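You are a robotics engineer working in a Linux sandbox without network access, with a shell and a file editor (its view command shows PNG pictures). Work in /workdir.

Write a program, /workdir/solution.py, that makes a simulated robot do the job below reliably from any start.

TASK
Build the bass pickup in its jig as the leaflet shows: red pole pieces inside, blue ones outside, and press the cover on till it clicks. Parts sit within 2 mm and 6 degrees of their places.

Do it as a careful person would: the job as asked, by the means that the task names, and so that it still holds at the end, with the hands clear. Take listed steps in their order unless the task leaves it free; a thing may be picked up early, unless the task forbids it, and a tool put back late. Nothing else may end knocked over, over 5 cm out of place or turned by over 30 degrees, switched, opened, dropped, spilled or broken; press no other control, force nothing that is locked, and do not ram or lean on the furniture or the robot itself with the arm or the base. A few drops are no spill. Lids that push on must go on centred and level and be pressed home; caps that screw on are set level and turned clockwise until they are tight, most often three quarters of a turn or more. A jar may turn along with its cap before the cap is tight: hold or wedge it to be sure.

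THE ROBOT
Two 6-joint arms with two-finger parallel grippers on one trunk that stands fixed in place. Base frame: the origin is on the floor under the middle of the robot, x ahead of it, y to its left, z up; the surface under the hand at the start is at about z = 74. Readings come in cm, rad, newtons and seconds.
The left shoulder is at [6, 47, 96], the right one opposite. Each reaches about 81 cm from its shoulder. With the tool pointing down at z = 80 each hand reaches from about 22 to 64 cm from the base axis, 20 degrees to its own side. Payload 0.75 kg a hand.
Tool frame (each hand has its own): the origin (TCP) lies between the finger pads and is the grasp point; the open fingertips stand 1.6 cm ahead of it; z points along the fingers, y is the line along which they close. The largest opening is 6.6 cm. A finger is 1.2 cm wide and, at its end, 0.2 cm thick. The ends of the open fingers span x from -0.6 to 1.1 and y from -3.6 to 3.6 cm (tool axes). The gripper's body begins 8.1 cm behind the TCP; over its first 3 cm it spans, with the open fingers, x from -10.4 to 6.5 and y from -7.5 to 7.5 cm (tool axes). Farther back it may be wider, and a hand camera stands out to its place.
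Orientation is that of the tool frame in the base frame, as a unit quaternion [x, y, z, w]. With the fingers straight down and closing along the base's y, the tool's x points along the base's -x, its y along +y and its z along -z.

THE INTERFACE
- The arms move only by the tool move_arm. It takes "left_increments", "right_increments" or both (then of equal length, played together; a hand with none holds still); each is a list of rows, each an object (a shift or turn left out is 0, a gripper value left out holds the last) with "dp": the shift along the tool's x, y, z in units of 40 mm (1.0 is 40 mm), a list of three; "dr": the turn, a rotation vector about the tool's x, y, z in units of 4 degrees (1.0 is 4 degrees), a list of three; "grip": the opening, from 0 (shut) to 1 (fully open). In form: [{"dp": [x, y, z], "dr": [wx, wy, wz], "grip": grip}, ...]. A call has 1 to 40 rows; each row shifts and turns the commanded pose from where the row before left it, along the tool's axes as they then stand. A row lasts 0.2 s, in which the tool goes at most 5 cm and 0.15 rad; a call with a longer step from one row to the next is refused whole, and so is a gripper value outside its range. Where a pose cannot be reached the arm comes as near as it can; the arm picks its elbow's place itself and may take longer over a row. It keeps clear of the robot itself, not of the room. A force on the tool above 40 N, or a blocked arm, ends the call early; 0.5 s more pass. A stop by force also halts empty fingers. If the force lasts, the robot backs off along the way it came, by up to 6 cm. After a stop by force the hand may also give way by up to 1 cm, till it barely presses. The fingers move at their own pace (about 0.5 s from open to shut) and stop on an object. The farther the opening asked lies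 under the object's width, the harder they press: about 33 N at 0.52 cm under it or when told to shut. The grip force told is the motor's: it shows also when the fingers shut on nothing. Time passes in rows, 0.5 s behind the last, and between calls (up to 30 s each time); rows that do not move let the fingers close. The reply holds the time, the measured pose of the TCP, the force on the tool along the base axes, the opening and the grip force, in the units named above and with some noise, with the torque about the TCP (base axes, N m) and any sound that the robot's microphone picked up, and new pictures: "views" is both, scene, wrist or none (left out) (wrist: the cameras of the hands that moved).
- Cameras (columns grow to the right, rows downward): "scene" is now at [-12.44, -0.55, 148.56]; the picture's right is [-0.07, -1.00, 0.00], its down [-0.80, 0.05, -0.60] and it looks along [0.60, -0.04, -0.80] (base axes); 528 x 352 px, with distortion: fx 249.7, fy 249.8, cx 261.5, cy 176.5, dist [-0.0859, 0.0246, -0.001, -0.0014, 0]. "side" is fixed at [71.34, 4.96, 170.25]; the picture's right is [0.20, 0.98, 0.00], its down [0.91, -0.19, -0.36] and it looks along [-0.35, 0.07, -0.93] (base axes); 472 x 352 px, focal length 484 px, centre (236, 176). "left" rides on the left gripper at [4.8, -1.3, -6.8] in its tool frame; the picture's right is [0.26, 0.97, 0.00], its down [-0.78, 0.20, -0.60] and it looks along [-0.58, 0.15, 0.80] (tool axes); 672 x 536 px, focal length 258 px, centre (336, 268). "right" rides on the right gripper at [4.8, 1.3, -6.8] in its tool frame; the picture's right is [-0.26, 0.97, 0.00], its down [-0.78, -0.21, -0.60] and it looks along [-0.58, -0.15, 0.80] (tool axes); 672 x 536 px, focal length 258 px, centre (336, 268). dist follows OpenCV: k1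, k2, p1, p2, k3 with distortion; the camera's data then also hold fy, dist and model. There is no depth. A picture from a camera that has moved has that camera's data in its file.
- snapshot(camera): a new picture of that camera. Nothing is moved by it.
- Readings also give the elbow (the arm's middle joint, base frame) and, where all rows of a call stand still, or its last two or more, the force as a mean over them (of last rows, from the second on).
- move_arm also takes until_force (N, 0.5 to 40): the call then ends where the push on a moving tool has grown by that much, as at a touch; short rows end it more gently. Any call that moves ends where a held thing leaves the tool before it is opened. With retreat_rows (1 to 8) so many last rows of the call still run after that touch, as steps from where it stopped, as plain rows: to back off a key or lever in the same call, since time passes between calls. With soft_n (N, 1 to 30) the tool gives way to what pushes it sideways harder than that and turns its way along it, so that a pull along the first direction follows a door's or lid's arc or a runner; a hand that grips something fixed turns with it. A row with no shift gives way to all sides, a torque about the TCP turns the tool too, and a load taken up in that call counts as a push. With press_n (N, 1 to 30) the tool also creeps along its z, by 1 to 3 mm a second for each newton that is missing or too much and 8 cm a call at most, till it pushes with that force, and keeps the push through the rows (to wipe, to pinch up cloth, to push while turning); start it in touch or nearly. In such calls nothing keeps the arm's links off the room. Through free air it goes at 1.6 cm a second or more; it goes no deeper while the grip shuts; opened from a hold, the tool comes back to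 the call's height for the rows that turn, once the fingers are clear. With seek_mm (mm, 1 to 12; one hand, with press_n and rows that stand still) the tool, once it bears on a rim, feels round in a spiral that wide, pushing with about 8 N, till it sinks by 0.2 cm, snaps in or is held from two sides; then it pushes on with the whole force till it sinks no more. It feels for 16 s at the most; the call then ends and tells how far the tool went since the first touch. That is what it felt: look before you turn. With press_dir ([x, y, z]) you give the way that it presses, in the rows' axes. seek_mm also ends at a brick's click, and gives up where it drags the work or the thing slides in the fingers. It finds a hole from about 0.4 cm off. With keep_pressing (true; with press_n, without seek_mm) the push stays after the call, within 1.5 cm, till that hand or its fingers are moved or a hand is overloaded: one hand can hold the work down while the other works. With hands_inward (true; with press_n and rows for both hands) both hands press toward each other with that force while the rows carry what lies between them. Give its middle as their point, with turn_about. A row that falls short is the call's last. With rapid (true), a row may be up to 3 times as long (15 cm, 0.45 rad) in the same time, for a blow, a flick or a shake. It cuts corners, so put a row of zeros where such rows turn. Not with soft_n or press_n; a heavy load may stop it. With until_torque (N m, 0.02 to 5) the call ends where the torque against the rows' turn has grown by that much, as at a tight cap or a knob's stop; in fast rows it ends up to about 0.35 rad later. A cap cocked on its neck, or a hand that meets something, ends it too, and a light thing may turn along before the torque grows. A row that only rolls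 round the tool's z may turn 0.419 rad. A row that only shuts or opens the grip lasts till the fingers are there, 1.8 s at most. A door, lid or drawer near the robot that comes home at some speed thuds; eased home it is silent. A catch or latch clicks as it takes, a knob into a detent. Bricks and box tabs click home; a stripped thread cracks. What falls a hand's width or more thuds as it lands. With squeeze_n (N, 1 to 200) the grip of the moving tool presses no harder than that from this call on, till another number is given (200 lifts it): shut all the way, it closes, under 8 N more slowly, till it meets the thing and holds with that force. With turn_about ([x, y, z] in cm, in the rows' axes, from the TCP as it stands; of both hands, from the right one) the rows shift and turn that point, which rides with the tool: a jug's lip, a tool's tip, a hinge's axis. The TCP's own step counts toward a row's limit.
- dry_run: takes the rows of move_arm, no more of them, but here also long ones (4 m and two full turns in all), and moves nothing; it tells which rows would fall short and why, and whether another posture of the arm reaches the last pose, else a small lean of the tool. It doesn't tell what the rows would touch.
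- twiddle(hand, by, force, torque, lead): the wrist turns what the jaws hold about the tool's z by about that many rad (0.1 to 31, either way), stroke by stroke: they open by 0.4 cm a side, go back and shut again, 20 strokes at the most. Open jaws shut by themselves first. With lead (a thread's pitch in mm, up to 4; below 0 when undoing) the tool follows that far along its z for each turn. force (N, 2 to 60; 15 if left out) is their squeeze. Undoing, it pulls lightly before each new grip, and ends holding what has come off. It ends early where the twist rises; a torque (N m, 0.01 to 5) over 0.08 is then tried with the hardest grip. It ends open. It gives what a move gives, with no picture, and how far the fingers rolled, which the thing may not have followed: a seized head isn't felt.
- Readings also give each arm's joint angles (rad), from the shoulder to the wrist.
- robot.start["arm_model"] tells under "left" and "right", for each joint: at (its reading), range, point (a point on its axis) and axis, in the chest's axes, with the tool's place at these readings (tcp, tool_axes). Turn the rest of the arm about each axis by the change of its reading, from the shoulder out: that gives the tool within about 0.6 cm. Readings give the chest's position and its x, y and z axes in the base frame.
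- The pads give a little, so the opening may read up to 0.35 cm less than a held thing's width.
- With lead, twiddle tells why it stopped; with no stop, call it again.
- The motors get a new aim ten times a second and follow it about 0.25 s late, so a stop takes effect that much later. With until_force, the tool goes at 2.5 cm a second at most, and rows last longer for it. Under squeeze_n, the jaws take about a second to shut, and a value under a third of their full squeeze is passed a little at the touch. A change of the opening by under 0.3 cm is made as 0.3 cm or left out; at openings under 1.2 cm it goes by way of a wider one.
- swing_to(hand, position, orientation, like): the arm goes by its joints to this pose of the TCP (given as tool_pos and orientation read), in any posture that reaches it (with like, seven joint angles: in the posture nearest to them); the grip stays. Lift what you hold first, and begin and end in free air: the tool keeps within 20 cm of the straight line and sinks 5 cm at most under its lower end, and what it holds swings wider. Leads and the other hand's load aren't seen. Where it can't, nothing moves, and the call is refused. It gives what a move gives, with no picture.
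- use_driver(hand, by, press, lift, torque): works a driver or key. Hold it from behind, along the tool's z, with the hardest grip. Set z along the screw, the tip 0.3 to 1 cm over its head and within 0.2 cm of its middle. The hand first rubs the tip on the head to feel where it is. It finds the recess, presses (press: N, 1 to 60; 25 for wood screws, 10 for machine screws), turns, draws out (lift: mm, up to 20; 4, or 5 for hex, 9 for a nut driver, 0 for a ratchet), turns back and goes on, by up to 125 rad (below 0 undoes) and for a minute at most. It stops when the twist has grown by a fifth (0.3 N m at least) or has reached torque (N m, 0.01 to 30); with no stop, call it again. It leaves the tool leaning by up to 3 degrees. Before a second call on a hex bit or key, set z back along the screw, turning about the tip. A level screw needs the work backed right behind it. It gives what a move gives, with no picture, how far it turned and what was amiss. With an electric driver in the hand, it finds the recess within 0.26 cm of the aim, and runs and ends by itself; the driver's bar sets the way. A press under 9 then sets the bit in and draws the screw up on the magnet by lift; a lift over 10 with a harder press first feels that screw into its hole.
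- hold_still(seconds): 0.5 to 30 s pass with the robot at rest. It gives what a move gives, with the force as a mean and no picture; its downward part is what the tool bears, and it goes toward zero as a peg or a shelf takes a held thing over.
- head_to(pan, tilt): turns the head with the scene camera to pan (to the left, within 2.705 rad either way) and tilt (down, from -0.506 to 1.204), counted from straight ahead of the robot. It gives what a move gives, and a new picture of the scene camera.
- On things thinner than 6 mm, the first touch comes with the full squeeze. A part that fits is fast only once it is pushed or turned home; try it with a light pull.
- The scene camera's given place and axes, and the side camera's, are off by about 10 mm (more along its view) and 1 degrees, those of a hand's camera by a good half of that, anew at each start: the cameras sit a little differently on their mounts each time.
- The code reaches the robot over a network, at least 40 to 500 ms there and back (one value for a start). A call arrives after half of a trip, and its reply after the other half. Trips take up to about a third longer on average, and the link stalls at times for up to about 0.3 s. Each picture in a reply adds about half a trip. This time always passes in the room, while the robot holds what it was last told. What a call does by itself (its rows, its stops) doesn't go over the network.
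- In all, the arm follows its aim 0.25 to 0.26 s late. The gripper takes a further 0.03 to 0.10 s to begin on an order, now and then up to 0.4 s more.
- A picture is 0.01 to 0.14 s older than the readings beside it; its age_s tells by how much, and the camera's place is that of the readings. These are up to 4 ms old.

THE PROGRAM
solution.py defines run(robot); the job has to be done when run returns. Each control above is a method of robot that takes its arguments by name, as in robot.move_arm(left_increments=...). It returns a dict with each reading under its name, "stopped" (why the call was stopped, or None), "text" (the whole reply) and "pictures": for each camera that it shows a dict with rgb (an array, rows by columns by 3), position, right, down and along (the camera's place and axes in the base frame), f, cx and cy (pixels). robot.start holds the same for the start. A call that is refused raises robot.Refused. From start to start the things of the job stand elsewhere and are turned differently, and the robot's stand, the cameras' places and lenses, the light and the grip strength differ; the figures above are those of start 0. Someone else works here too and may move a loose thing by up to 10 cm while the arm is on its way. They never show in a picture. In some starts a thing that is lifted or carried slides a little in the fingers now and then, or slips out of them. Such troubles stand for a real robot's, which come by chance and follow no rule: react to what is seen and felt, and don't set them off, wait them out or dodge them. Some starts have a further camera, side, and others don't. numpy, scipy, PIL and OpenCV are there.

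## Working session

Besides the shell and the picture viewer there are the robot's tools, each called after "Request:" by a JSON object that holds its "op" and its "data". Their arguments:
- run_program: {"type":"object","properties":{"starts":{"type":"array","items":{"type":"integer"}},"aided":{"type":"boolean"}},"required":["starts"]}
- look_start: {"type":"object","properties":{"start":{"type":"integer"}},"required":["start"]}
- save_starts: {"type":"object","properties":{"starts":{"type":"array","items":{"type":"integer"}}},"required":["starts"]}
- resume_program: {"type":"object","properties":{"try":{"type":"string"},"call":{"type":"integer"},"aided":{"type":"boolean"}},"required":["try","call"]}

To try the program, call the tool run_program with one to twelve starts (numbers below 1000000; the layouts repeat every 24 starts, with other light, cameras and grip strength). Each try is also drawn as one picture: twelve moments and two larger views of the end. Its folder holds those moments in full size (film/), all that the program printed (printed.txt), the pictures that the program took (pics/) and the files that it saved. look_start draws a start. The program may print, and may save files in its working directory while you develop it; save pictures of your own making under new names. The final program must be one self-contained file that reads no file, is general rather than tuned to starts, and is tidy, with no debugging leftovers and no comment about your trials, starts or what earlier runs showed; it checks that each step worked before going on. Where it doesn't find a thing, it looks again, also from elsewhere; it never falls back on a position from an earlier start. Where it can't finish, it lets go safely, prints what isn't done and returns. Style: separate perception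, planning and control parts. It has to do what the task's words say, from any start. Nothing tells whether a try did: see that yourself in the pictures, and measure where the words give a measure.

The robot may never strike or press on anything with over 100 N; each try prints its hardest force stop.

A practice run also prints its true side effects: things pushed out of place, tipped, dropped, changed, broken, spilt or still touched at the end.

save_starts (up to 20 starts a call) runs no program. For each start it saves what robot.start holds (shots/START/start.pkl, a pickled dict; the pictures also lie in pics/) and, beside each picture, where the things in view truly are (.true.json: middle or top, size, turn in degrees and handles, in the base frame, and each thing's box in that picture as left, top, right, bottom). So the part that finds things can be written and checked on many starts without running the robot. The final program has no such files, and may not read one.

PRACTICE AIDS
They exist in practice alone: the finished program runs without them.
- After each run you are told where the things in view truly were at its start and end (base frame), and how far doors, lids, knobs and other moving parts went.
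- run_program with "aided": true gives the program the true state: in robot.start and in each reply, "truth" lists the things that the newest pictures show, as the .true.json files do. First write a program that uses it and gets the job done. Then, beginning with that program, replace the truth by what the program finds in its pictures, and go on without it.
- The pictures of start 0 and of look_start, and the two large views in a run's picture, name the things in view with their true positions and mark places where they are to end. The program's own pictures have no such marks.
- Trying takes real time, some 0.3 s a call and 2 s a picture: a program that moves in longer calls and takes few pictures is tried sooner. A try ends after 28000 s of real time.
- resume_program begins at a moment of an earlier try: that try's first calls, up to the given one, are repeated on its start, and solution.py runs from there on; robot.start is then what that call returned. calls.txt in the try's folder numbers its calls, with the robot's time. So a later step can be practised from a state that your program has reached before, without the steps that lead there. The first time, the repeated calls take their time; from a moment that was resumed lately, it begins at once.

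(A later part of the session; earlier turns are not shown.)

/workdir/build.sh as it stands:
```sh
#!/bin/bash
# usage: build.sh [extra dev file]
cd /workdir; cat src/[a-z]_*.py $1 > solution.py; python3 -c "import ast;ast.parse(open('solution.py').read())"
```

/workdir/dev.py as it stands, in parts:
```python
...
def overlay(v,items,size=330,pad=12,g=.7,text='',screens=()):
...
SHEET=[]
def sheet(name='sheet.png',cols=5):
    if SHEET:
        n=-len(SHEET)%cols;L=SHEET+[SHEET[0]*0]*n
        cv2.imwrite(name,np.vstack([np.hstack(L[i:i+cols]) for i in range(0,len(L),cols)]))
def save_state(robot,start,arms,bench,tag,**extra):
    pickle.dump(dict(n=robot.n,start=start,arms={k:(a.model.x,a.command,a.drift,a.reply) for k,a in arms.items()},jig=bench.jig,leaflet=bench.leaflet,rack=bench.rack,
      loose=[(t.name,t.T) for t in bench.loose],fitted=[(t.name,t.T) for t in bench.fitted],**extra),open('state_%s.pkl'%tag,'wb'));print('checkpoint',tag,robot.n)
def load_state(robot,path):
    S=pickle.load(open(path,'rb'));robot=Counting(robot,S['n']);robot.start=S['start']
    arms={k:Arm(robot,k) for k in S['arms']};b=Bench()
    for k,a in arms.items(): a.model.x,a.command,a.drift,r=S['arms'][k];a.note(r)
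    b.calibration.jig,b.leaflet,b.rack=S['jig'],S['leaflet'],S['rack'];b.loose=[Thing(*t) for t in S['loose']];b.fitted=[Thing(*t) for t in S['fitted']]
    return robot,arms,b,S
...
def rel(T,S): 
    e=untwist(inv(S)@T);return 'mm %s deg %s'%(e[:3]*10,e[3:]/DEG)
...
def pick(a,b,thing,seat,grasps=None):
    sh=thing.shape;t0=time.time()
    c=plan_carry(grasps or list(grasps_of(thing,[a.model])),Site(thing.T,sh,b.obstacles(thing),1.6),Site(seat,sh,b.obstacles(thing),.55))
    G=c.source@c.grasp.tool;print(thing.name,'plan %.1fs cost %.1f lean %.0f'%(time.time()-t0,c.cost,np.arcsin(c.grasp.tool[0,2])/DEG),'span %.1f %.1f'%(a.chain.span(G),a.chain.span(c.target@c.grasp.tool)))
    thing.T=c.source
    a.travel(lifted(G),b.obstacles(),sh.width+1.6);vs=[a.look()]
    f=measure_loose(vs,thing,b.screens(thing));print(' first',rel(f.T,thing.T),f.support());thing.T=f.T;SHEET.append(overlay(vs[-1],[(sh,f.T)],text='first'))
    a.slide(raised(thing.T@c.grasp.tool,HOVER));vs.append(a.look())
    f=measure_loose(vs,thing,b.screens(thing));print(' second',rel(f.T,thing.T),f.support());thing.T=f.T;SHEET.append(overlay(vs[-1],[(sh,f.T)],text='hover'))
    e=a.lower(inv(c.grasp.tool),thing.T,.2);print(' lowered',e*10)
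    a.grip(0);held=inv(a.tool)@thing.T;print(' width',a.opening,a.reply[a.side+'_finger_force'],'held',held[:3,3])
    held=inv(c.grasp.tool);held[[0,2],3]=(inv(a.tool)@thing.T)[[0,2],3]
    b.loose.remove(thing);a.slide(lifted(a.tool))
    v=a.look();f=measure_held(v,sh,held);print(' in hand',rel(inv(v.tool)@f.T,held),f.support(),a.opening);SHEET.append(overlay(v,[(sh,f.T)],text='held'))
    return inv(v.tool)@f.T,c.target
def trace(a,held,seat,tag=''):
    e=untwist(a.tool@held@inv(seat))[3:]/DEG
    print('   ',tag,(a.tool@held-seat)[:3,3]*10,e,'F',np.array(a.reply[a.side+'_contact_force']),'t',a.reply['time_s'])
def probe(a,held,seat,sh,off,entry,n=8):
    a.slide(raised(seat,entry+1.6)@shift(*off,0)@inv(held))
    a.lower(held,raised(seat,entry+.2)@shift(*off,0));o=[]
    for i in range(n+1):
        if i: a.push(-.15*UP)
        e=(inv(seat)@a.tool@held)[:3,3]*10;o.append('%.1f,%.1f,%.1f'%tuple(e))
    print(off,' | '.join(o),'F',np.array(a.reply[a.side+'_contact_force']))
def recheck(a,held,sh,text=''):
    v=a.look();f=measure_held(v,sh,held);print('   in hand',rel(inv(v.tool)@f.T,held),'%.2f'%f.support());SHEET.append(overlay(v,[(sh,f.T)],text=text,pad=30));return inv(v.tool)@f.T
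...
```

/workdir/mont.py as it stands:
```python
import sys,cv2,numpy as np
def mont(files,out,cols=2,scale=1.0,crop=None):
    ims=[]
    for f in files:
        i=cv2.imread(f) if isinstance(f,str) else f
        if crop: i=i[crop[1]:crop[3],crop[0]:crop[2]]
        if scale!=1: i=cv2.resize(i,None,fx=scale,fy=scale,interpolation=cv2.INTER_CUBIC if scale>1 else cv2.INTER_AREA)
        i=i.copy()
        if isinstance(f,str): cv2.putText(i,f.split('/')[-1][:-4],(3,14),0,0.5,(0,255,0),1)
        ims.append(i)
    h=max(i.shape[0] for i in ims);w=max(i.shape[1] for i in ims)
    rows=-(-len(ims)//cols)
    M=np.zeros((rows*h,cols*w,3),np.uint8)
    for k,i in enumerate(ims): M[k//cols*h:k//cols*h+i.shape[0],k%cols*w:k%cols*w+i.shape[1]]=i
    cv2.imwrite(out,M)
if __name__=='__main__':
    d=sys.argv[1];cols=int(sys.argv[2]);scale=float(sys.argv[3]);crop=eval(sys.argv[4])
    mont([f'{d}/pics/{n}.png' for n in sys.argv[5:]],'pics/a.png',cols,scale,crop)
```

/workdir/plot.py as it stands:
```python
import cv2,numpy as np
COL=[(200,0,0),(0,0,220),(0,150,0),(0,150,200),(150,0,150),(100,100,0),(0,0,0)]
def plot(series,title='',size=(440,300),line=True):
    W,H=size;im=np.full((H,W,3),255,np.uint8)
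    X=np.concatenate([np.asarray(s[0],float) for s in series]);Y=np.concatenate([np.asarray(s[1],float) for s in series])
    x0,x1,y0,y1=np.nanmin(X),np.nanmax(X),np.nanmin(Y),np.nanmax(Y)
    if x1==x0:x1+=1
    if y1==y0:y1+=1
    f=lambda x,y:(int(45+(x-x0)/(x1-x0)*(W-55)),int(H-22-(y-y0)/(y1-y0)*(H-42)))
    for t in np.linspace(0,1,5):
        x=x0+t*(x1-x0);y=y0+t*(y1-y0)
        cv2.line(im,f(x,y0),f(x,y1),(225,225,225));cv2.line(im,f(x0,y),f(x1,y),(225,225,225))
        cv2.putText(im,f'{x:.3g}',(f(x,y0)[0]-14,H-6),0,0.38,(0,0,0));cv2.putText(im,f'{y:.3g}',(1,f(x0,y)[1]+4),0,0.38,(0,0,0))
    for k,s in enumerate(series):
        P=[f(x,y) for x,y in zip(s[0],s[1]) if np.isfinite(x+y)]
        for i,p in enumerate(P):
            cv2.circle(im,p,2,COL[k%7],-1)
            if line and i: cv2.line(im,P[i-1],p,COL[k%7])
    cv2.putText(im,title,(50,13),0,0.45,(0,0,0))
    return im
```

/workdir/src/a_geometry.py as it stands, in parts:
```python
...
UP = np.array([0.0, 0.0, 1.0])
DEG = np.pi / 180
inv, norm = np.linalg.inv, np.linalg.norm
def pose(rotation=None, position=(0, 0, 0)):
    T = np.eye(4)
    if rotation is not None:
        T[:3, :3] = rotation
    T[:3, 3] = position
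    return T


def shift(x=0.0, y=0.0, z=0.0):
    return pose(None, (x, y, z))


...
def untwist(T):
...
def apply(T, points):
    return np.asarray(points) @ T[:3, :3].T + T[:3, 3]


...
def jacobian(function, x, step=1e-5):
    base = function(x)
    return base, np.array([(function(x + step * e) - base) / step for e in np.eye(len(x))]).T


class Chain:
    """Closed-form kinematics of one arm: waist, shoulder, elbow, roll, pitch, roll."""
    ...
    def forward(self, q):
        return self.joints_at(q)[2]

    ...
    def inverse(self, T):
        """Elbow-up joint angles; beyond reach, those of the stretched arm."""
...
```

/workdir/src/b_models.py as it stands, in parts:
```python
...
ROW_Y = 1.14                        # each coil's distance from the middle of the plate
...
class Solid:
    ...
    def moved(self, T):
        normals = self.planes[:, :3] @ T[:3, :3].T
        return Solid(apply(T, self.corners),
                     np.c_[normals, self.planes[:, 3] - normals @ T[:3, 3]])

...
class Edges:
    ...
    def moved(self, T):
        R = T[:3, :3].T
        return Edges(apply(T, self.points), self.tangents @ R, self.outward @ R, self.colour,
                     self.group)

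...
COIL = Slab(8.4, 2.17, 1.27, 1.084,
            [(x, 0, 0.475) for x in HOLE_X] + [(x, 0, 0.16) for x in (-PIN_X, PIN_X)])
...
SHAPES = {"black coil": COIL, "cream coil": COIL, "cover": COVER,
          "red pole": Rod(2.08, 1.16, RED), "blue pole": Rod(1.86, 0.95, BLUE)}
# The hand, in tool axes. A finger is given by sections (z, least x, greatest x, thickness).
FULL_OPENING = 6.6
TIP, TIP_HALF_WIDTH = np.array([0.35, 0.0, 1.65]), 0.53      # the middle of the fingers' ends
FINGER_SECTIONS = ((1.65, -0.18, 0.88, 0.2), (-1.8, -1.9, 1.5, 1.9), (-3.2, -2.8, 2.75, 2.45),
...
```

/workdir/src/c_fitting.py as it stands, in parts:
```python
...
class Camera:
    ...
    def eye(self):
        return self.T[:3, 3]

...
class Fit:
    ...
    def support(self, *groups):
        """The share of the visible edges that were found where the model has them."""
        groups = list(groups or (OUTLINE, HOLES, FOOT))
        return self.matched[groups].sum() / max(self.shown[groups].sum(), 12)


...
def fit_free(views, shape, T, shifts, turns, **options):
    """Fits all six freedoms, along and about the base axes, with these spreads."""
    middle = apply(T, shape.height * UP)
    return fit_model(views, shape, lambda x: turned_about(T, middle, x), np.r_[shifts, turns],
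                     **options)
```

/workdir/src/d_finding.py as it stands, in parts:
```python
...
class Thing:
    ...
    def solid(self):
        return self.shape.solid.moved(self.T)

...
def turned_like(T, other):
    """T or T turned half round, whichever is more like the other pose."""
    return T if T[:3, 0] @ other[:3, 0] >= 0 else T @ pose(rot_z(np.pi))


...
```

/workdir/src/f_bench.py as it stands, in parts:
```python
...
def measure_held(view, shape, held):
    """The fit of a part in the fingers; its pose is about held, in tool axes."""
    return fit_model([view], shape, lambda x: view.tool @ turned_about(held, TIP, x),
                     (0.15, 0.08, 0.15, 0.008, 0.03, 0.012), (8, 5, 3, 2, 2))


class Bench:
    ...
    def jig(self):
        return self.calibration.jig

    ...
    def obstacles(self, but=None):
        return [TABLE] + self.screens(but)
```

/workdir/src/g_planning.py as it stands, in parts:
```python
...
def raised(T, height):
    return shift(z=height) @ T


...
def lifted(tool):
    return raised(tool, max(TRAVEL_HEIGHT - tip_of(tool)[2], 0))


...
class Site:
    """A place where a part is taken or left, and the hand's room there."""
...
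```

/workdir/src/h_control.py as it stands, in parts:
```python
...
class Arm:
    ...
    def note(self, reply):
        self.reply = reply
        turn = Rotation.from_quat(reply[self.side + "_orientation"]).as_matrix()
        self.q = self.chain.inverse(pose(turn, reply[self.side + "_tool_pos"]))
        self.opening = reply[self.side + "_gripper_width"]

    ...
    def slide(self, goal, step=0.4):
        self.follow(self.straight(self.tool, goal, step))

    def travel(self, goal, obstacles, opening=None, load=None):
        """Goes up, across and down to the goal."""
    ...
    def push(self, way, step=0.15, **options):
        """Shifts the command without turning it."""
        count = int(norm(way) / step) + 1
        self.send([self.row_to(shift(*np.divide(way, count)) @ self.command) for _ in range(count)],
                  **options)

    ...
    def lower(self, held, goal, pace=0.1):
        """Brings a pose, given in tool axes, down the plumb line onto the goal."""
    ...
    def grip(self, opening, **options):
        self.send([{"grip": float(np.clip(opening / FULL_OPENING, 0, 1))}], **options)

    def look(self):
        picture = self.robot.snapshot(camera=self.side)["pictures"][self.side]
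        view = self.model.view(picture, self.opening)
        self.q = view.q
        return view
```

Request:
{"op": "resume_program", "data": {"try": "015_start1", "call": 45}}

```text
start 1: the program ran to its end; ended at 315 s after 123 calls; force stops 0; side effects: pk black is still touched; picture: runs/016_start1/film.png
truly, at the start (base frame, cm): cream coil middle [57.0, -5.4, 74.6], turned -166.0 degrees; black coil middle [42.7, 5.3, 74.6], turned -32.0 degrees; tall red pole piece middle [46.0, 26.8, 75.0], turned 119.0 degrees; tall red pole piece middle [59.0, 13.8, 75.0], turned 132.0 degrees; tall red pole piece middle [62.4, 14.9, 75.0], turned 92.0 degrees; tall red pole piece middle [42.4, 15.2, 75.0], turned 145.0 degrees; short blue pole piece middle [29.3, 10.3, 74.9], turned -142.0 degrees; short blue pole piece middle [42.6, 42.7, 74.9], turned -43.0 degrees; short blue pole piece middle [36.0, 16.2, 74.9], turned -151.0 degrees; short blue pole piece middle [59.6, 27.6, 74.9], turned -18.0 degrees; pickup cover middle [52.4, -18.7, 74.9], turned -110.0 degrees; pickup baseplate middle [52.0, 10.0, 76.0], turned -90.0 degrees
truly, at the end (base frame, cm): cream coil middle [57.0, -5.4, 74.6], turned -166.0 degrees; black coil middle [53.0, 10.1, 76.4], turned -90.0 degrees; tall red pole piece middle [46.0, 26.8, 75.0], turned 119.0 degrees; tall red pole piece middle [59.0, 13.8, 75.0], turned 132.0 degrees; tall red pole piece middle [62.4, 14.9, 75.0], turned 92.0 degrees; tall red pole piece middle [42.4, 15.2, 75.0], turned 145.0 degrees; short blue pole piece middle [36.0, 16.2, 74.9], turned -151.0 degrees; pickup cover middle [52.4, -18.7, 74.9], turned -110.0 degrees; pickup baseplate middle [51.9, 10.0,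 76.0], turned -90.0 degrees; pickup leaflet middle [78.3, 3.8, 87.3], turned -97.0 degrees; red scrap tray middle [46.0, -51.8, 75.4], turned -90.0 degrees; thumb nut middle [45.7, -67.2, 88.2], turned -90.0 degrees; silver-topped valve middle [45.7, -72.6, 81.1], turned -90.0 degrees; valve cage middle [45.7, -75.0, 82.6], turned -90.0 degrees; silver-topped valve middle [45.7, -77.4, 81.1], turned -90.0 degrees; amplifier chassis middle [48.0, -75.0, 81.3], turned -90.0 degrees
.0 F [-3.20  2.20  1.40]
   in hand mm [-0.01  0.06 -0.06] deg [-0.08 -0.03  0.21] 0.92
(0, -0.1) 0.5,-0.6,10.0 | 0.5,-0.5,9.2 | 0.3,-0.6,8.7 | -0.0,-0.5,8.3 | -0.2,-0.6,8.1 | -0.6,-0.4,7.8 | -0.4,0.6,4.0 | -0.6,0.3,2.4 | -0.6,0.3,1.9 F [-3.10  2.40  3.60]
   in hand mm [ 0.09 -0.00  0.25] deg [-0.02 -0.74 -0.02] 0.89
(0.1, 0) 2.8,1.3,8.5 | 2.8,1.4,8.6 | 2.4,1.0,8.9 | 2.3,0.9,9.0 | 2.2,0.7,10.3 | 2.0,0.5,10.5 | 1.8,0.1,10.8 | 1.3,-0.7,10.9 | 1.3,-0.8,10.9 F [-9.00  5.40  1.80]
   in hand mm [-0.04 -0.03 -0.21] deg [-0.08  0.61 -0.02] 0.93
(0, 0.18) 0.2,3.4,11.0 | 0.4,3.5,10.1 | -0.0,2.5,10.4 | -0.1,2.5,10.3 | -0.2,2.1,10.2 | -0.3,1.9,10.1 | -1.0,1.1,10.3 | -0.8,1.4,8.2 | -0.6,1.4,7.3 F [-2.90  2.80  4.20]
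   in hand mm [-0.07  0.02 -0.05] deg [-0.06  0.23  0.15] 0.89
(0.18, 0) 1.9,1.6,10.2 | 2.0,2.3,9.2 | 2.2,2.6,8.3 | 2.1,2.7,8.1 | 1.9,2.6,7.8 | 1.3,2.1,6.9 | 1.1,1.7,6.4 | 1.0,1.9,4.1 | 0.9,2.0,2.1 F [-3.60  2.00  3.40]
   in hand mm [ 0.03 -0.04  0.07] deg [-0.06  0.31  0.03] 0.90
(0, -0.25) 1.0,-1.8,9.5 | 0.7,-1.5,9.4 | 0.5,-1.5,9.3 | 0.3,-1.6,9.0 | -0.2,-2.3,8.9 | -0.2,-2.2,8.6 | -0.8,-2.3,8.1 | -1.3,-2.5,8.0 | -1.4,-2.6,7.9 F [-5.70  5.10  7.70]
   in hand mm [-0.04 -0.03  0.04] deg [-0.08 -0.15 -0.02] 0.91
     [-4.15  2.23  9.80] [ 0.45  0.39 -0.01] F [ 16.70 -10.30  -6.30] t 303.9
stopped in row 3 (left hand): it sank and bears again, or is held from two sides; the commanded pose is now the measured one time_s: 311.9
left_tool_pos: [53.3, 11.06, 78.31]
left_orientation: [-0.689, 0.692, -0.17, -0.13]
left_contact_force: [-4.9, 3.0, -0.1]
left_mean force: [4.43, -2.25, 6.28]
left_torque: [0.05, -0.26, 0.08]
left_gripper_width: 2.08
left_finger_force: 30.3
left_joint angles: [0.539, 0.895, 0.0, 1.147, 98, -48.0, 126.19]
left joints allow a turn about the tool's z of: [4.887, -1.222]
the left tool went since the first touch: [-0.35, 0.29, -0.89]
chest position: [-0.03, 0.02, 96.0]
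chest axes: [[1.0, 0.0, 0.0], [0.0, 1.0, 0.0], [0.0, 0.0, 1.0]]
head pan, tilt: [0.01, 0.913]
stopped in row 3 (left hand): it sank and bears again, or is held from two sides; the commanded pose is now the measured one
     [-1.83  0.43 -0.62] [-1.68 -1.82  0.20] F [-4.90  3.00 -0.10] t 311.9
   in hand mm [ 0.18 -0.06 -0.14] deg [-0.03 -1.72 -0.36] 0.88
     [-1.82  0.49 -0.75] [-0.01 -1.76 -0.24] F [-3.80  2.50  0.30] t 313.0
     [-1.82  0.49 -0.75] [-0.01 -1.76 -0.24] F [-3.80  2.50 -0.60] t 313.8
     [-1.82  0.49 -0.75] [-0.01 -1.76 -0.24] F [-3.40  2.20  0.10] t 314.6
```

```bash
cd /workdir && cat > exp3.py <<'E'
def run(robot):
  robot,arms,b,S=load_state(robot,'/workdir/runs/015_start1/state_hover.pkl');a=arms['left'];held,seat=S['held'],S['seat']
  try:
    a.lower(held,raised(seat,1.1))
    for i in range(8): a.push(-.15*UP)
    trace(a,held,seat);a.grip(2.8);trace(a,held,seat);a.slide(lifted(a.tool));coil=Thing('black coil',turned_like(seat,b.jig));b.fitted.append(coil)
    th=min([t for t in b.loose if t.name=='red pole'],key=lambda t:t.T[0,3]);sh=th.shape
    held,seat=pick(a,b,th,b.jig@shift(.95,ROW_Y,0))
    a.travel(raised(seat,3.2)@inv(held),b.obstacles(),load=apply(held,sh.solid.corners))
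    v=a.look();f=measure_held(v,sh,held);print(' in hand',rel(inv(v.tool)@f.T,held),f.support());held=inv(v.tool)@f.T
    scr=[sh.solid.moved(f.T)]
    p=fit_free([v],COIL,coil.T,(.1,.1,.1),(.005,.005,.01),screens=scr);print(' coil',rel(p.T,coil.T),p.support(),p.shown);SHEET.append(overlay(v,[(COIL,p.T),(sh,f.T)],text='seat',screens=scr))
    seat=p.T@inv(coil.T)@seat
    save_state(robot,S['start'],arms,b,'hover',held=held,seat=seat)
    for off in((0,0),(0,.08),(.08,0),(0,-.12),(-.15,0)):
        probe(a,held,seat,sh,off,1.35);held=recheck(a,held,sh,str(off))
        a.push(2.5*UP,.3)
  finally: sheet()
E
cat devlib.py explib.py exp3.py > dev.py; ./build.sh dev.py
```

```text
(no output)
```

Request:
{"op": "resume_program", "data": {"try": "015_start1", "call": 45}}

```text
start 1: the program crashed; ended at 203 s after 17 calls; force stops 0; side effects: none; picture: runs/017_start1/film.png
truly, at the start (base frame, cm): cream coil middle [57.0, -5.4, 74.6], turned -166.0 degrees; black coil middle [42.7, 5.3, 74.6], turned -32.0 degrees; tall red pole piece middle [46.0, 26.8, 75.0], turned 119.0 degrees; tall red pole piece middle [59.0, 13.8, 75.0], turned 132.0 degrees; tall red pole piece middle [62.4, 14.9, 75.0], turned 92.0 degrees; tall red pole piece middle [42.4, 15.2, 75.0], turned 145.0 degrees; short blue pole piece middle [29.3, 10.3, 74.9], turned -142.0 degrees; short blue pole piece middle [42.6, 42.7, 74.9], turned -43.0 degrees; short blue pole piece middle [36.0, 16.2, 74.9], turned -151.0 degrees; short blue pole piece middle [59.6, 27.6, 74.9], turned -18.0 degrees; pickup cover middle [52.4, -18.7, 74.9], turned -110.0 degrees; pickup baseplate middle [52.0, 10.0, 76.0], turned -90.0 degrees
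truly, at the end (base frame, cm): cream coil middle [57.0, -5.4, 74.6], turned -166.0 degrees; black coil middle [53.1, 10.0, 76.3], turned -90.0 degrees; tall red pole piece middle [46.0, 26.8, 75.0], turned 119.0 degrees; tall red pole piece middle [62.4, 14.9, 75.0], turned 92.0 degrees; tall red pole piece middle [42.4, 15.2, 75.0], turned 145.0 degrees; short blue pole piece middle [29.3, 10.3, 74.9], turned -142.0 degrees; pickup cover middle [52.4, -18.7, 74.9], turned -110.0 degrees; pickup baseplate middle [52.0, 10.0, 76.0], turned -90.0 degrees; pickup leaflet middle [78.3, 3.8, 87.3], turned -97.0 degrees; red scrap tray middle [46.0, -51.8, 75.4], turned -90.0 degrees; thumb nut middle [45.7, -67.2, 88.2], turned -90.0 degrees; silver-topped valve middle [45.7, -72.6, 81.1], turned -90.0 degrees; valve cage middle [45.7, -75.0, 82.6], turned -90.0 degrees; silver-topped valve middle [45.7, -77.4, 81.1], turned -90.0 degrees; amplifier chassis middle [48.0, -75.0, 81.3], turned -90.0 degrees
     [-1.24  0.29 -0.55] [ 0.29 -0.12 -0.01] F [-3.30  1.90  4.80] t 198.2
     [-2.19  0.98 -3.44] [ 0.45  0.20 -0.07] F [-12.40   7.30   2.70] t 199.5
Traceback (most recent call last):
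  File "solution.py", line 1308, in run
    held,seat=pick(a,b,th,b.jig@shift(.95,ROW_Y,0))
              ~~~~^^^^^^^^^^^^^^^^^^^^^^^^^^^^^^^^^
  File "solution.py", line 1277, in pick
    G=c.source@c.grasp.tool;print(thing.name,'plan %.1fs cost %.1f lean %.0f'%(time.time()-t0,c.cost,np.arcsin(c.grasp.tool[0,2])/DEG),'span %.1f %.1f'%(a.chain.span(G),a.chain.span(c.target@c.grasp.tool)))
      ^^^^^^^^
AttributeError: 'NoneType' object has no attribute 'source'
```

```bash
cd /workdir && python3 - <<'E'
s=open('explib.py').read()
s=s.replace("Site(seat,sh,b.obstacles(thing),.55))","Site(raised(seat,DROP[thing.name]),sh,b.obstacles(thing),.55))").replace("return inv(v.tool)@f.T,c.target","return inv(v.tool)@f.T,raised(c.target,-DROP[thing.name])")
s="DROP={'black coil':0,'cream coil':.6,'red pole':.2,'blue pole':.4,'cover':.3}\n"+s
open('explib.py','w').write(s)
E
cat devlib.py explib.py exp3.py > dev.py; ./build.sh dev.py
```

```text
(no output)
```

Request:
{"op": "resume_program", "data": {"try": "015_start1", "call": 45}}

```text
start 1: the program ran to its end; ended at 368 s after 146 calls; force stops 0; side effects: pk pole3 is still touched; picture: runs/018_start1/film.png
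truly, at the start (base frame, cm): cream coil middle [57.0, -5.4, 74.6], turned -166.0 degrees; black coil middle [42.7, 5.3, 74.6], turned -32.0 degrees; tall red pole piece middle [46.0, 26.8, 75.0], turned 119.0 degrees; tall red pole piece middle [59.0, 13.8, 75.0], turned 132.0 degrees; tall red pole piece middle [62.4, 14.9, 75.0], turned 92.0 degrees; tall red pole piece middle [42.4, 15.2, 75.0], turned 145.0 degrees; short blue pole piece middle [29.3, 10.3, 74.9], turned -142.0 degrees; short blue pole piece middle [42.6, 42.7, 74.9], turned -43.0 degrees; short blue pole piece middle [36.0, 16.2, 74.9], turned -151.0 degrees; short blue pole piece middle [59.6, 27.6, 74.9], turned -18.0 degrees; pickup cover middle [52.4, -18.7, 74.9], turned -110.0 degrees; pickup baseplate middle [52.0, 10.0, 76.0], turned -90.0 degrees
truly, at the end (base frame, cm): cream coil middle [57.0, -5.4, 74.6], turned -166.0 degrees; black coil middle [53.1, 10.1, 76.3], turned -90.0 degrees; tall red pole piece middle [59.0, 13.8, 75.0], turned 132.0 degrees; tall red pole piece middle [62.4, 14.9, 75.0], turned 92.0 degrees; tall red pole piece middle [53.2, 9.2, 78.0], turned 74.0 degrees; short blue pole piece middle [59.6, 27.6, 74.9], turned -18.0 degrees; pickup cover middle [52.4, -18.7, 74.9], turned -110.0 degrees; pickup baseplate middle [52.0, 10.0, 76.0], turned -90.0 degrees; pickup leaflet middle [78.3, 3.8, 87.3], turned -97.0 degrees; red scrap tray middle [46.0, -51.8, 75.4], turned -90.0 degrees; thumb nut middle [45.7, -67.2, 88.2], turned -90.0 degrees; silver-topped valve middle [45.7, -72.6, 81.1], turned -90.0 degrees; valve cage middle [45.7, -75.0, 82.6], turned -90.0 degrees; silver-topped valve middle [45.7, -77.4, 81.1], turned -90.0 degrees; amplifier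 chassis middle [48.0, -75.0, 81.3], turned -90.0 degrees
     [-1.40  0.80 -0.43] [0.22 0.31 0.09] F [-1.90  1.40  4.80] t 196.6
     [-0.82  0.89 -1.53] [0.11 0.12 0.35] F [-5.20  2.60  2.50] t 197.9
red pole plan 1.6s cost 3.8 lean -18 span 43.9 53.6
 first mm [-0.17  0.37 -0.03] deg [ 0.00  0.00 -0.00] 0.9025868665711123
 second mm [ 0.19 -0.47  0.15] deg [ 0.00  0.00 -0.00] 0.7570638687420435
 lowered [-1.80  1.04 -3.97]
 width 0.81 30.1 held [0.15 0.16 2.67]
 in hand mm [1.12 0.16 0.21] deg [0.13 0.27 0.04] 0.9902148421891477 0.81
 in hand mm [ 0.24  0.05 -0.01] deg [-0.00 -1.33  0.00] 0.9233396953213108
 coil mm [-1.01  0.82  1.18] deg [-0.07 -0.06 -0.83] 0.8691549854069804 [63.00 30.00  0.00]
checkpoint hover 77
(0, 0) -0.9,1.2,14.9 | -0.3,0.7,14.4 | -0.5,0.5,12.3 | -0.7,0.4,12.2 | -1.5,-0.1,12.6 | -2.0,-0.2,12.5 | -2.6,-0.4,12.5 | -2.7,-0.6,12.4 | -4.3,-1.1,12.3 F [-3.80  4.40  8.60]
   in hand mm [-0.16 -0.12 -0.02] deg [-0.07  0.57 -0.02] 0.98
(0, 0.08) 1.9,-0.2,15.9 | 1.4,-0.1,16.1 | 1.3,0.0,16.2 | 0.2,0.0,16.4 | -0.3,-0.1,16.2 | -0.5,0.0,16.2 | -0.9,-0.4,16.3 | -1.1,-0.4,16.2 | -1.6,-0.5,16.2 F [0.30 0.10 1.80]
   in hand mm [-0.00 -0.03  0.02] deg [-0.11 -0.11 -0.04] 0.98
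(0.08, 0) 1.0,0.4,13.7 | 1.1,0.5,13.5 | 1.3,0.5,13.2 | 1.3,0.5,12.0 | 1.0,1.1,11.4 | 0.6,1.1,11.0 | 0.9,1.6,7.7 | 0.8,1.2,6.0 | 0.7,1.3,4.3 F [ 1.50 -2.20  3.70]
   in hand mm [0.30 0.00 0.05] deg [-0.05 -1.14 -0.02] 0.89
(0, -0.12) -0.1,-1.7,15.6 | 0.3,-1.4,14.2 | 0.2,-1.6,13.0 | -0.1,-1.8,12.7 | -0.5,-1.9,12.6 | -1.1,-2.2,12.6 | -1.7,-2.7,12.6 | -2.3,-2.8,12.5 | -3.5,-2.9,12.4 F [-5.60  4.10 10.00]
   in hand mm [-0.97  0.07 -0.05] deg [-0.04 -0.22 -0.01] 0.79
(-0.15, 0) -1.1,0.5,13.4 | -1.2,0.3,13.4 | -1.6,0.1,12.5 | -1.9,-0.1,12.4 | -2.7,-0.7,12.6 | -3.5,-1.3,12.6 | -4.0,-1.5,12.5 | -4.8,-1.7,12.3 | -5.5,-2.0,12.3 F [-8.40  4.70 10.20]
   in hand mm [ 0.23 -0.01 -0.02] deg [-0.05 -1.09 -0.02] 0.83
```

View /workdir/runs/018_start1/sheet.png

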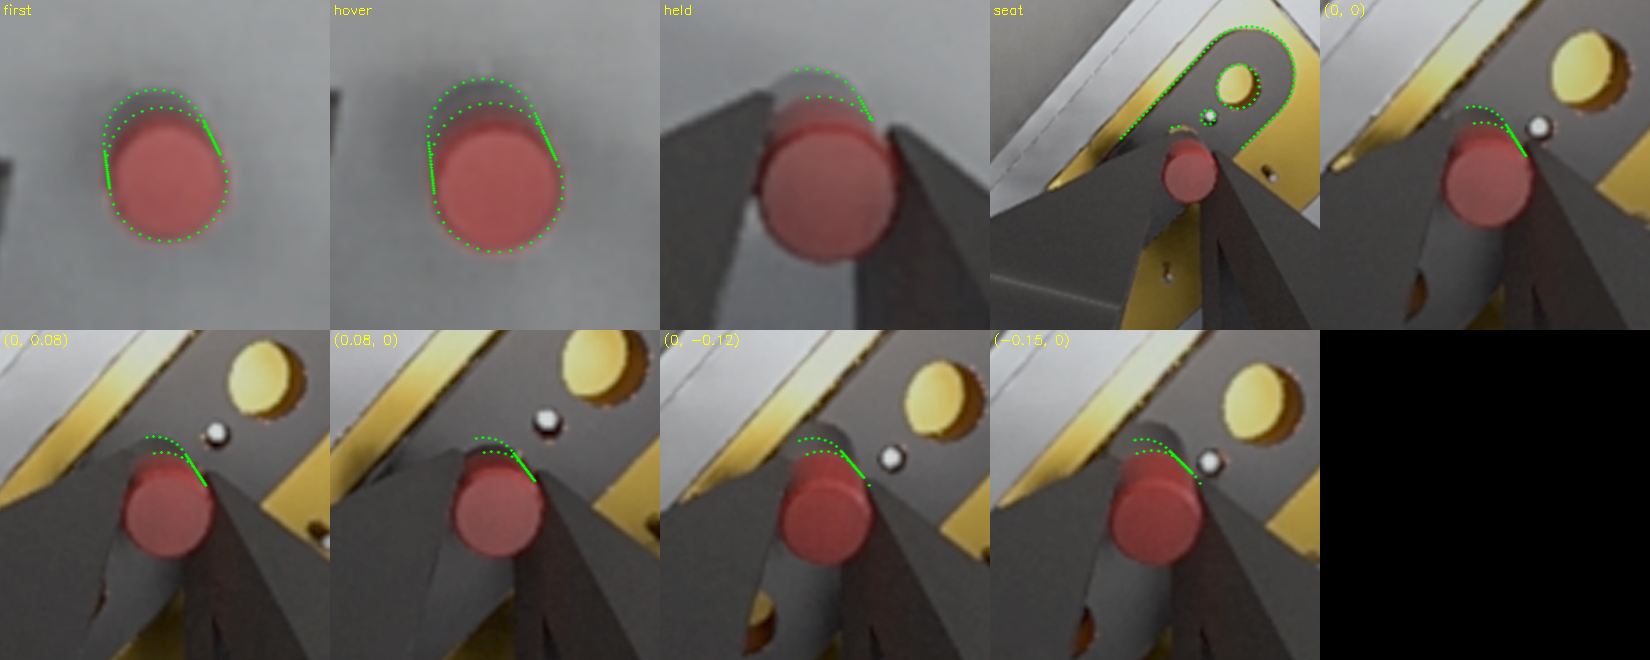

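```bash
cd /workdir && python3 - <<'E'
s=open('src/h_control.py').read()
s=s.replace("""    def look(self):
        picture = self.robot.snapshot(camera=self.side)["pictures"][self.side]
        view = self.model.view(picture, self.opening)""","""    def look(self):
        picture = self.robot.snapshot(camera=self.side)["pictures"][self.side]
        gripping = self.reply[self.side + "_finger_force"] > 10
        view = self.model.view(picture, self.opening + PAD_GIVE * gripping)""")
open('src/h_control.py','w').write(s)
s=open('src/b_models.py').read()
s=s.replace("FULL_OPENING = 6.6\n","FULL_OPENING, PAD_GIVE = 6.6, 0.35\n")
open('src/b_models.py','w').write(s)
E
cat >> explib.py <<'E'
def seek(a,robot,n,mm):
    r=robot.move_arm(**{a.side+'_increments':[{"dp":[0,0,0]}]*3},press_n=n,seek_mm=mm,press_dir=(-a.command[2,:3]).tolist());a.note(r);a.command=a.chain.forward(a.q)
    print('    seek:',str(r['stopped'])[22:90],[l[-22:] for l in r['text'].split('\n') if 'first touch' in l])
E
cat > exp3.py <<'E'
def run(robot):
  robot,arms,b,S=load_state(robot,'/workdir/runs/018_start1/state_hover.pkl');a=arms['left'];held,seat=S['held'],S['seat'];sh=SHAPES['red pole']
  try:
    held=recheck(a,held,sh,'start')
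    for off,n,mm in(((0,0),3,2),((0,.1),3,2),((.1,-.1),3,3),((-.15,0),5,3),((0,.2),5,3),((.2,.1),8,3),((-.2,-.2),3,4)):
        a.slide(raised(seat,3)@shift(*off,0)@inv(held));a.lower(held,raised(seat,1.65)@shift(*off,0));trace(a,held,seat,str((off,n,mm)))
        seek(a,robot,n,mm);trace(a,held,seat)
        held=recheck(a,held,sh,str(off));trace(a,held,seat)
        a.push(2.5*UP,.3)
  finally: sheet()
E
cat devlib.py explib.py exp3.py > dev.py; ./build.sh dev.py
```

```text
(no output)
```

Request:
{"op": "resume_program", "data": {"try": "018_start1", "call": 77}}

```text
start 1: the program ran to its end; ended at 450 s after 84 calls; force stops 0; side effects: pk pole3 is still touched; picture: runs/019_start1/film.png
truly, at the start (base frame, cm): cream coil middle [57.0, -5.4, 74.6], turned -166.0 degrees; black coil middle [42.7, 5.3, 74.6], turned -32.0 degrees; tall red pole piece middle [46.0, 26.8, 75.0], turned 119.0 degrees; tall red pole piece middle [59.0, 13.8, 75.0], turned 132.0 degrees; tall red pole piece middle [62.4, 14.9, 75.0], turned 92.0 degrees; tall red pole piece middle [42.4, 15.2, 75.0], turned 145.0 degrees; short blue pole piece middle [29.3, 10.3, 74.9], turned -142.0 degrees; short blue pole piece middle [42.6, 42.7, 74.9], turned -43.0 degrees; short blue pole piece middle [36.0, 16.2, 74.9], turned -151.0 degrees; short blue pole piece middle [59.6, 27.6, 74.9], turned -18.0 degrees; pickup cover middle [52.4, -18.7, 74.9], turned -110.0 degrees; pickup baseplate middle [52.0, 10.0, 76.0], turned -90.0 degrees
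truly, at the end (base frame, cm): cream coil middle [57.0, -5.4, 74.6], turned -166.0 degrees; black coil middle [52.5, 10.1, 76.9], turned -104.0 degrees; tall red pole piece middle [59.0, 13.8, 75.0], turned 132.0 degrees; tall red pole piece middle [62.4, 14.9, 75.0], turned 92.0 degrees; tall red pole piece middle [53.1, 9.4, 78.9], turned 65.0 degrees; short blue pole piece middle [59.6, 27.6, 74.9], turned -18.0 degrees; pickup cover middle [52.4, -18.7, 74.9], turned -110.0 degrees; pickup baseplate middle [51.9, 10.0, 76.0], turned -90.0 degrees; pickup leaflet middle [78.3, 3.8, 87.3], turned -97.0 degrees; red scrap tray middle [46.0, -51.8, 75.4], turned -90.0 degrees; thumb nut middle [45.7, -67.2, 88.2], turned -90.0 degrees; silver-topped valve middle [45.7, -72.6, 81.1], turned -90.0 degrees; valve cage middle [45.7, -75.0, 82.6], turned -90.0 degrees; silver-topped valve middle [45.7, -77.4, 81.1], turned -90.0 degrees; amplifier chassis middle [48.0, -75.0, 81.3], turned -90.0 degrees
0.10] deg [ 0.08 -0.33  0.03] 0.92
    ((0, 0), 3, 2) [-2.00  1.08 16.89] [ 0.06 -0.35 -0.09] F [14.50 -9.20 -4.50] t 260.5
    seek:  [': [0.08, -0.09, -0.04]']
     [ 3.33 -4.59 11.69] [-1.75 -2.15  1.24] F [ 6.80 -4.60  9.20] t 279.1
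   in hand mm [ 0.49 -0.04  0.06] deg [-0.19 -0.91 -0.07] 0.98
     [ 4.47 -3.52 11.94] [-0.87 -1.74  1.06] F [ 6.80 -4.60  9.20] t 279.1
    ((0, 0.1), 3, 2) [-1.47 -0.66 16.77] [-0.24 -0.67  0.28] F [ 5.40 -3.60  0.70] t 288.7
    seek:  [': [0.11, -0.06, -0.02]']
     [ 2.01 -3.27 11.88] [-0.66 -1.21 -1.13] F [-10.80   8.00   7.20] t 306.7
   in hand mm [-0.38 -0.09  0.49] deg [-0.17  0.86 -0.06] 0.99
     [ 3.40 -3.11 12.40] [-1.30 -1.62 -1.18] F [-10.80   8.00   7.20] t 306.7
    ((0.1, -0.1), 3, 3) [-1.56  2.48 14.89] [ 0.45  0.78 -0.01] F [-3.90  3.00  4.00] t 317.2
    seek:  ['h: [0.02, 0.01, -0.06]']
     [ 1.21  1.66 11.74] [-0.63 -0.36  1.18] F [14.00 -8.90  5.00] t 334.9
   in hand mm [0.44 0.05 0.32] deg [-0.03 -1.34 -0.02] 0.99
     [ 2.16  2.49 12.52] [0.59 0.33 1.17] F [14.00 -8.90  5.00] t 334.9
    ((-0.15, 0), 5, 3) [-1.13 -0.69 14.24] [ 0.27  0.45 -0.05] F [-9.40  6.10  1.50] t 345.5
    seek:  [': [-0.13, 0.27, -0.02]']
     [-1.90  0.39  3.61] [-1.30 -0.50 -0.27] F [-6.00  3.10 10.60] t 363.8
   in hand mm [-0.45  0.01  0.09] deg [0.06 0.77 0.02] 0.74
     [-0.71  0.40  3.67] [-1.92 -0.80 -0.02] F [-6.00  3.10 10.60] t 363.8
    ((0, 0.2), 5, 3) [-7.74  4.31 14.49] [ 1.14  1.30 -0.72] F [-1.10 -0.80 -6.50] t 368.7
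    seek:  [': [0.19, -0.09, -0.19]']
     [ 3.78  1.63 10.76] [-0.55 -1.24 -1.39] F [ 0.60  1.00 10.20] t 387.5
   in hand mm [-0.02  0.12  0.44] deg [-0.12 -1.31 -0.05] 0.94
     [ 4.59  2.08 11.52] [ 0.67 -0.57 -1.40] F [ 0.60  1.00 10.20] t 387.5
    ((0.2, 0.1), 8, 3) [-6.46  6.17 15.57] [1.04 1.43 0.86] F [15.10 -9.70 -4.60] t 392.2
    seek:  hand): it sank and bears again, or is held from two sides; the comm [' [-0.24, -0.08, -0.73]']
     [-3.37 -0.01  4.45] [-1.66 -1.30  0.71] F [-3.80  2.30  1.50] t 401.1
   in hand mm [-0.43  0.29 -0.18] deg [0.35 0.93 0.13] 0.97
     [-2.31 -0.22  4.74] [-2.69 -1.43  0.82] F [-3.80  2.30  1.50] t 401.1
    ((-0.2, -0.2), 3, 4) [ 3.30 -0.20 18.28] [ 0.02 -0.00  0.34] F [-1.10  3.80 14.50] t 430.7
    seek:  ['h: [0.04, -0.05, 0.06]']
     [ 2.73 -0.09 18.62] [ 1.41  1.53 -0.17] F [-11.30   9.40   6.80] t 447.5
   in hand mm [-1.91 -0.22  1.10] deg [0.08 5.53 0.02] 0.98
     [ 5.04 -1.34 19.85] [-3.54 -1.05 -0.19] F [-11.30   9.40   6.80] t 447.5
```

```bash
cd /workdir
cat > an.py <<'E'
from devload import *
from plot import plot
st=pickle.load(open('shots/0/start.pkl','rb'));ch=Chain(st,'left')
def load(p):
    L=pickle.load(open(p,'rb'))
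    C=np.array([ch.inverse(c) for t,c,r in L]);J=np.array([np.delete(r['left_joint angles'],2)*(-1,1,1,-1,1,-1) for t,c,r in L])
    M=[pose(Rotation.from_quat(r['left_orientation']).as_matrix(),r['left_tool_pos']) for t,c,r in L]
    Q=np.array([ch.inverse(m) for m in M]);Tq=[]
    for q,(t,c,r) in zip(Q,L):
        T0=ch.forward(q);_,Jq=jacobian(lambda q:np.r_[ch.forward(q)[:3,3]/100,untwist(ch.forward(q)@inv(T0))[3:]],q)
        Tq.append(-Jq.T@np.r_[r['left_contact_force'],r['left_torque']])
    return C,Q,J,np.array(Tq),L
C,Q,J,Tq,L=load('runs/010_start0/log.pkl')
ims=[];kp=[]
for j in range(6):
    p=np.polyfit(C[:,j]-Q[:,j],Tq[:,j],1);kp.append(p);print(j,p,np.std(Tq[:,j]-np.polyval(p,C[:,j]-Q[:,j])),np.std(J[:,j]-Q[:,j])*1e3)
    ims.append(plot([((C[s,j]-Q[s,j])*1e3,Tq[s,j]) for s in(slice(0,110),slice(110,220))],'tau%d vs lead'%(j+1),(520,230),False))
C,Q,J,Tq,L=load('runs/008_start0/log.pkl');n=np.arange(len(L))
for j in range(6): ims.append(plot([(n,Tq[:,j]),(n,(C[:,j]-Q[:,j])*abs(kp[j][0]))],'tau%d (blue) kp*lead (red)'%(j+1),(520,230)))
mont(ims,'pics/a.png',3);print(L[5][2]['left_contact_force'],L[5][2]['left_torque'],L[5][2]['left_orientation'],L[5][2]['left_tool_pos'])
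E
python3 an.py
```

```text
0 [21.77 -0.03] 0.773912384897318 0.6399591401697796
1 [-0.98 -0.65] 1.2163533825437276 0.9057271273794719
2 [ 264.35    0.85] 2.175188906204631 1.5660585004583696
3 [-4.72 -0.01] 0.1540325195133558 1.4537830023784823
4 [-181.88    0.44] 2.119916277497151 1.685162355224455
5 [-4.47 -0.03] 0.04926434512078839 1.7029290267082051
[-5.1, 5.0, 2.6] [0.19, 0.14, -0.02] [0.407, 0.877, -0.11, 0.231] [49.75, 5.09, 83.97]
```

View /workdir/pics/a.png

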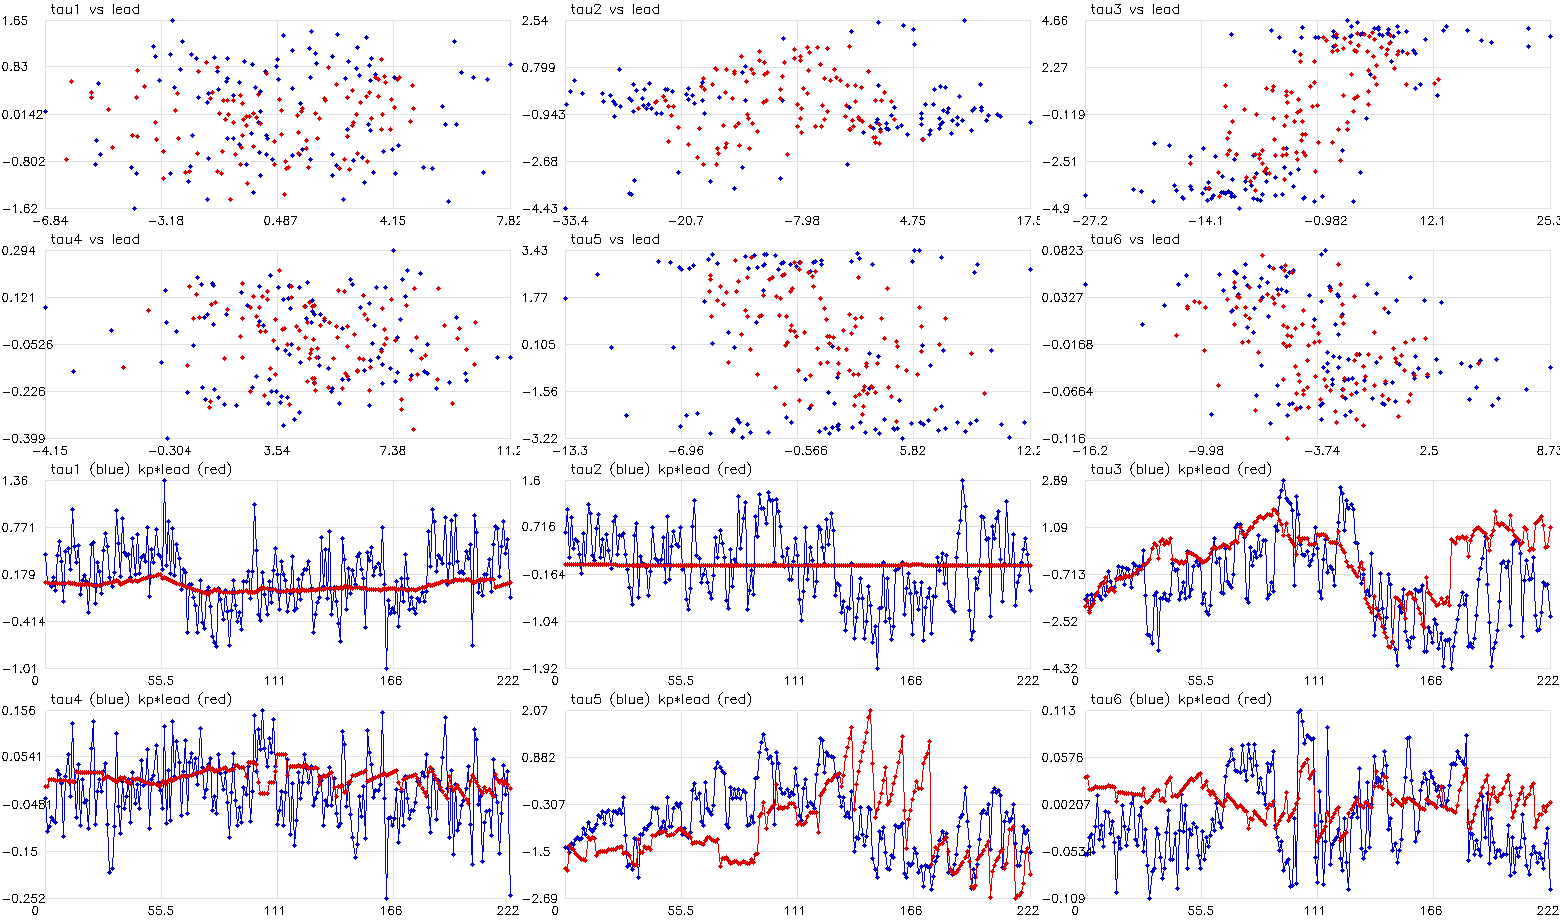

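```bash
cd /workdir && cat > an.py <<'E'
from devload import *
from plot import plot
st=pickle.load(open('shots/0/start.pkl','rb'));ch=Chain(st,'left')
L=pickle.load(open('runs/009_start0/log.pkl','rb'))
C=np.array([ch.inverse(c) for t,c,r in L]);J=np.array([np.delete(r['left_joint angles'],2)*(-1,1,1,-1,1,-1) for t,c,r in L])
O=(J-C)[1:];D=np.diff(J,axis=0)
# residual of each joint after removing the side from which it came
R=np.zeros_like(O)
for j in range(6):
    X=np.c_[np.ones(len(O)),np.sign(D[:,j]),D[:,j]];R[:,j]=O[:,j]-X@np.linalg.lstsq(X,O[:,j],rcond=None)[0]
print('res sd',R.std(0)*1e3);print(np.corrcoef(R.T))
Rc=Rotation.from_matrix([c[:3,:3] for t,c,r in L][1:]);P=[c[:3,3] for t,c,r in L][1:]
def score(Rq):
    pred=np.array([ch.inverse(pose(m,p)) for m,p in zip(Rq.as_matrix(),P)])-C[1:]
    return np.mean([np.corrcoef(pred[:,j],R[:,j])[0,1] for j in(3,4,5)])
out=[]
for s in(.001,.002,.0025,.004,.005,.01,.02,.25*DEG,.5*DEG,DEG,1/128,1/256,1/64):
    r=lambda a:np.round(a/s)*s
    out.append((score(Rotation.from_quat(r(Rc.as_quat()))),'quat',s));out.append((score(Rotation.from_rotvec(r(Rc.as_rotvec()))),'rv',s))
    out.append((score(Rotation.from_matrix(r(Rc.as_matrix()))),'mat',s))
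    for o in('xyz','ZYZ','zyx'): out.append((score(Rotation.from_euler(o,r(Rc.as_euler(o)))),o,s))
print(sorted(out,reverse=True)[:4])
# is the residual a function of the commanded pose, or of the step?
V=(Rc[0].inv()*Rc).as_rotvec();d=norm(V[:,None]-V[None],axis=2)+np.eye(len(V))
for lo,hi in((0,.004),(.004,.007),(.007,.01),(.01,.02)):
    i,k=np.nonzero((d>lo)&(d<hi));print(lo,len(i),[round(np.corrcoef(R[i,j],R[k,j])[0,1],2) for j in range(6)])
print('lag1',[round(np.corrcoef(R[1:,j],R[:-1,j])[0,1],2) for j in range(6)])
ims=[plot([(D[:,j]*1e3,O[:,j]*1e3)],'read-cmd vs step, joint %d'%(j+1),(520,260),False) for j in range(6)];mont(ims,'pics/a.png',3)
E
python3 an.py
```

```text
res sd [ 1.99  8.23  4.52  3.88  3.82  4.61]
[[ 1.00 -0.01  0.08 -0.53 -0.05  0.55]
 [-0.01  1.00 -0.09  0.04  0.07  0.01]
 [ 0.08 -0.09  1.00 -0.13 -0.61  0.15]
 [-0.53  0.04 -0.13  1.00  0.10 -0.81]
 [-0.05  0.07 -0.61  0.10  1.00 -0.12]
 [ 0.55  0.01  0.15 -0.81 -0.12  1.00]]
[(np.float64(0.07317438840922594), 'quat', 0.004363323129985824), (np.float64(0.05892830994603639), 'mat', 0.0025), (np.float64(0.05862302324415042), 'ZYZ', 0.017453292519943295), (np.float64(0.0555665852886954), 'zyx', 0.004363323129985824)]
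0 94 [np.float64(-0.22), np.float64(0.55), np.float64(0.24), np.float64(0.18), np.float64(-0.04), np.float64(0.16)]
0.004 346 [np.float64(0.05), np.float64(0.58), np.float64(-0.17), np.float64(0.13), np.float64(0.05), np.float64(0.12)]
0.007 770 [np.float64(0.04), np.float64(0.58), np.float64(0.06), np.float64(-0.05), np.float64(0.09), np.float64(-0.09)]
0.01 6832 [np.float64(0.01), np.float64(0.5), np.float64(-0.0), np.float64(-0.03), np.float64(0.0), np.float64(-0.03)]
lag1 [np.float64(0.11), np.float64(-0.08), np.float64(0.04), np.float64(0.07), np.float64(0.07), np.float64(0.19)]
```

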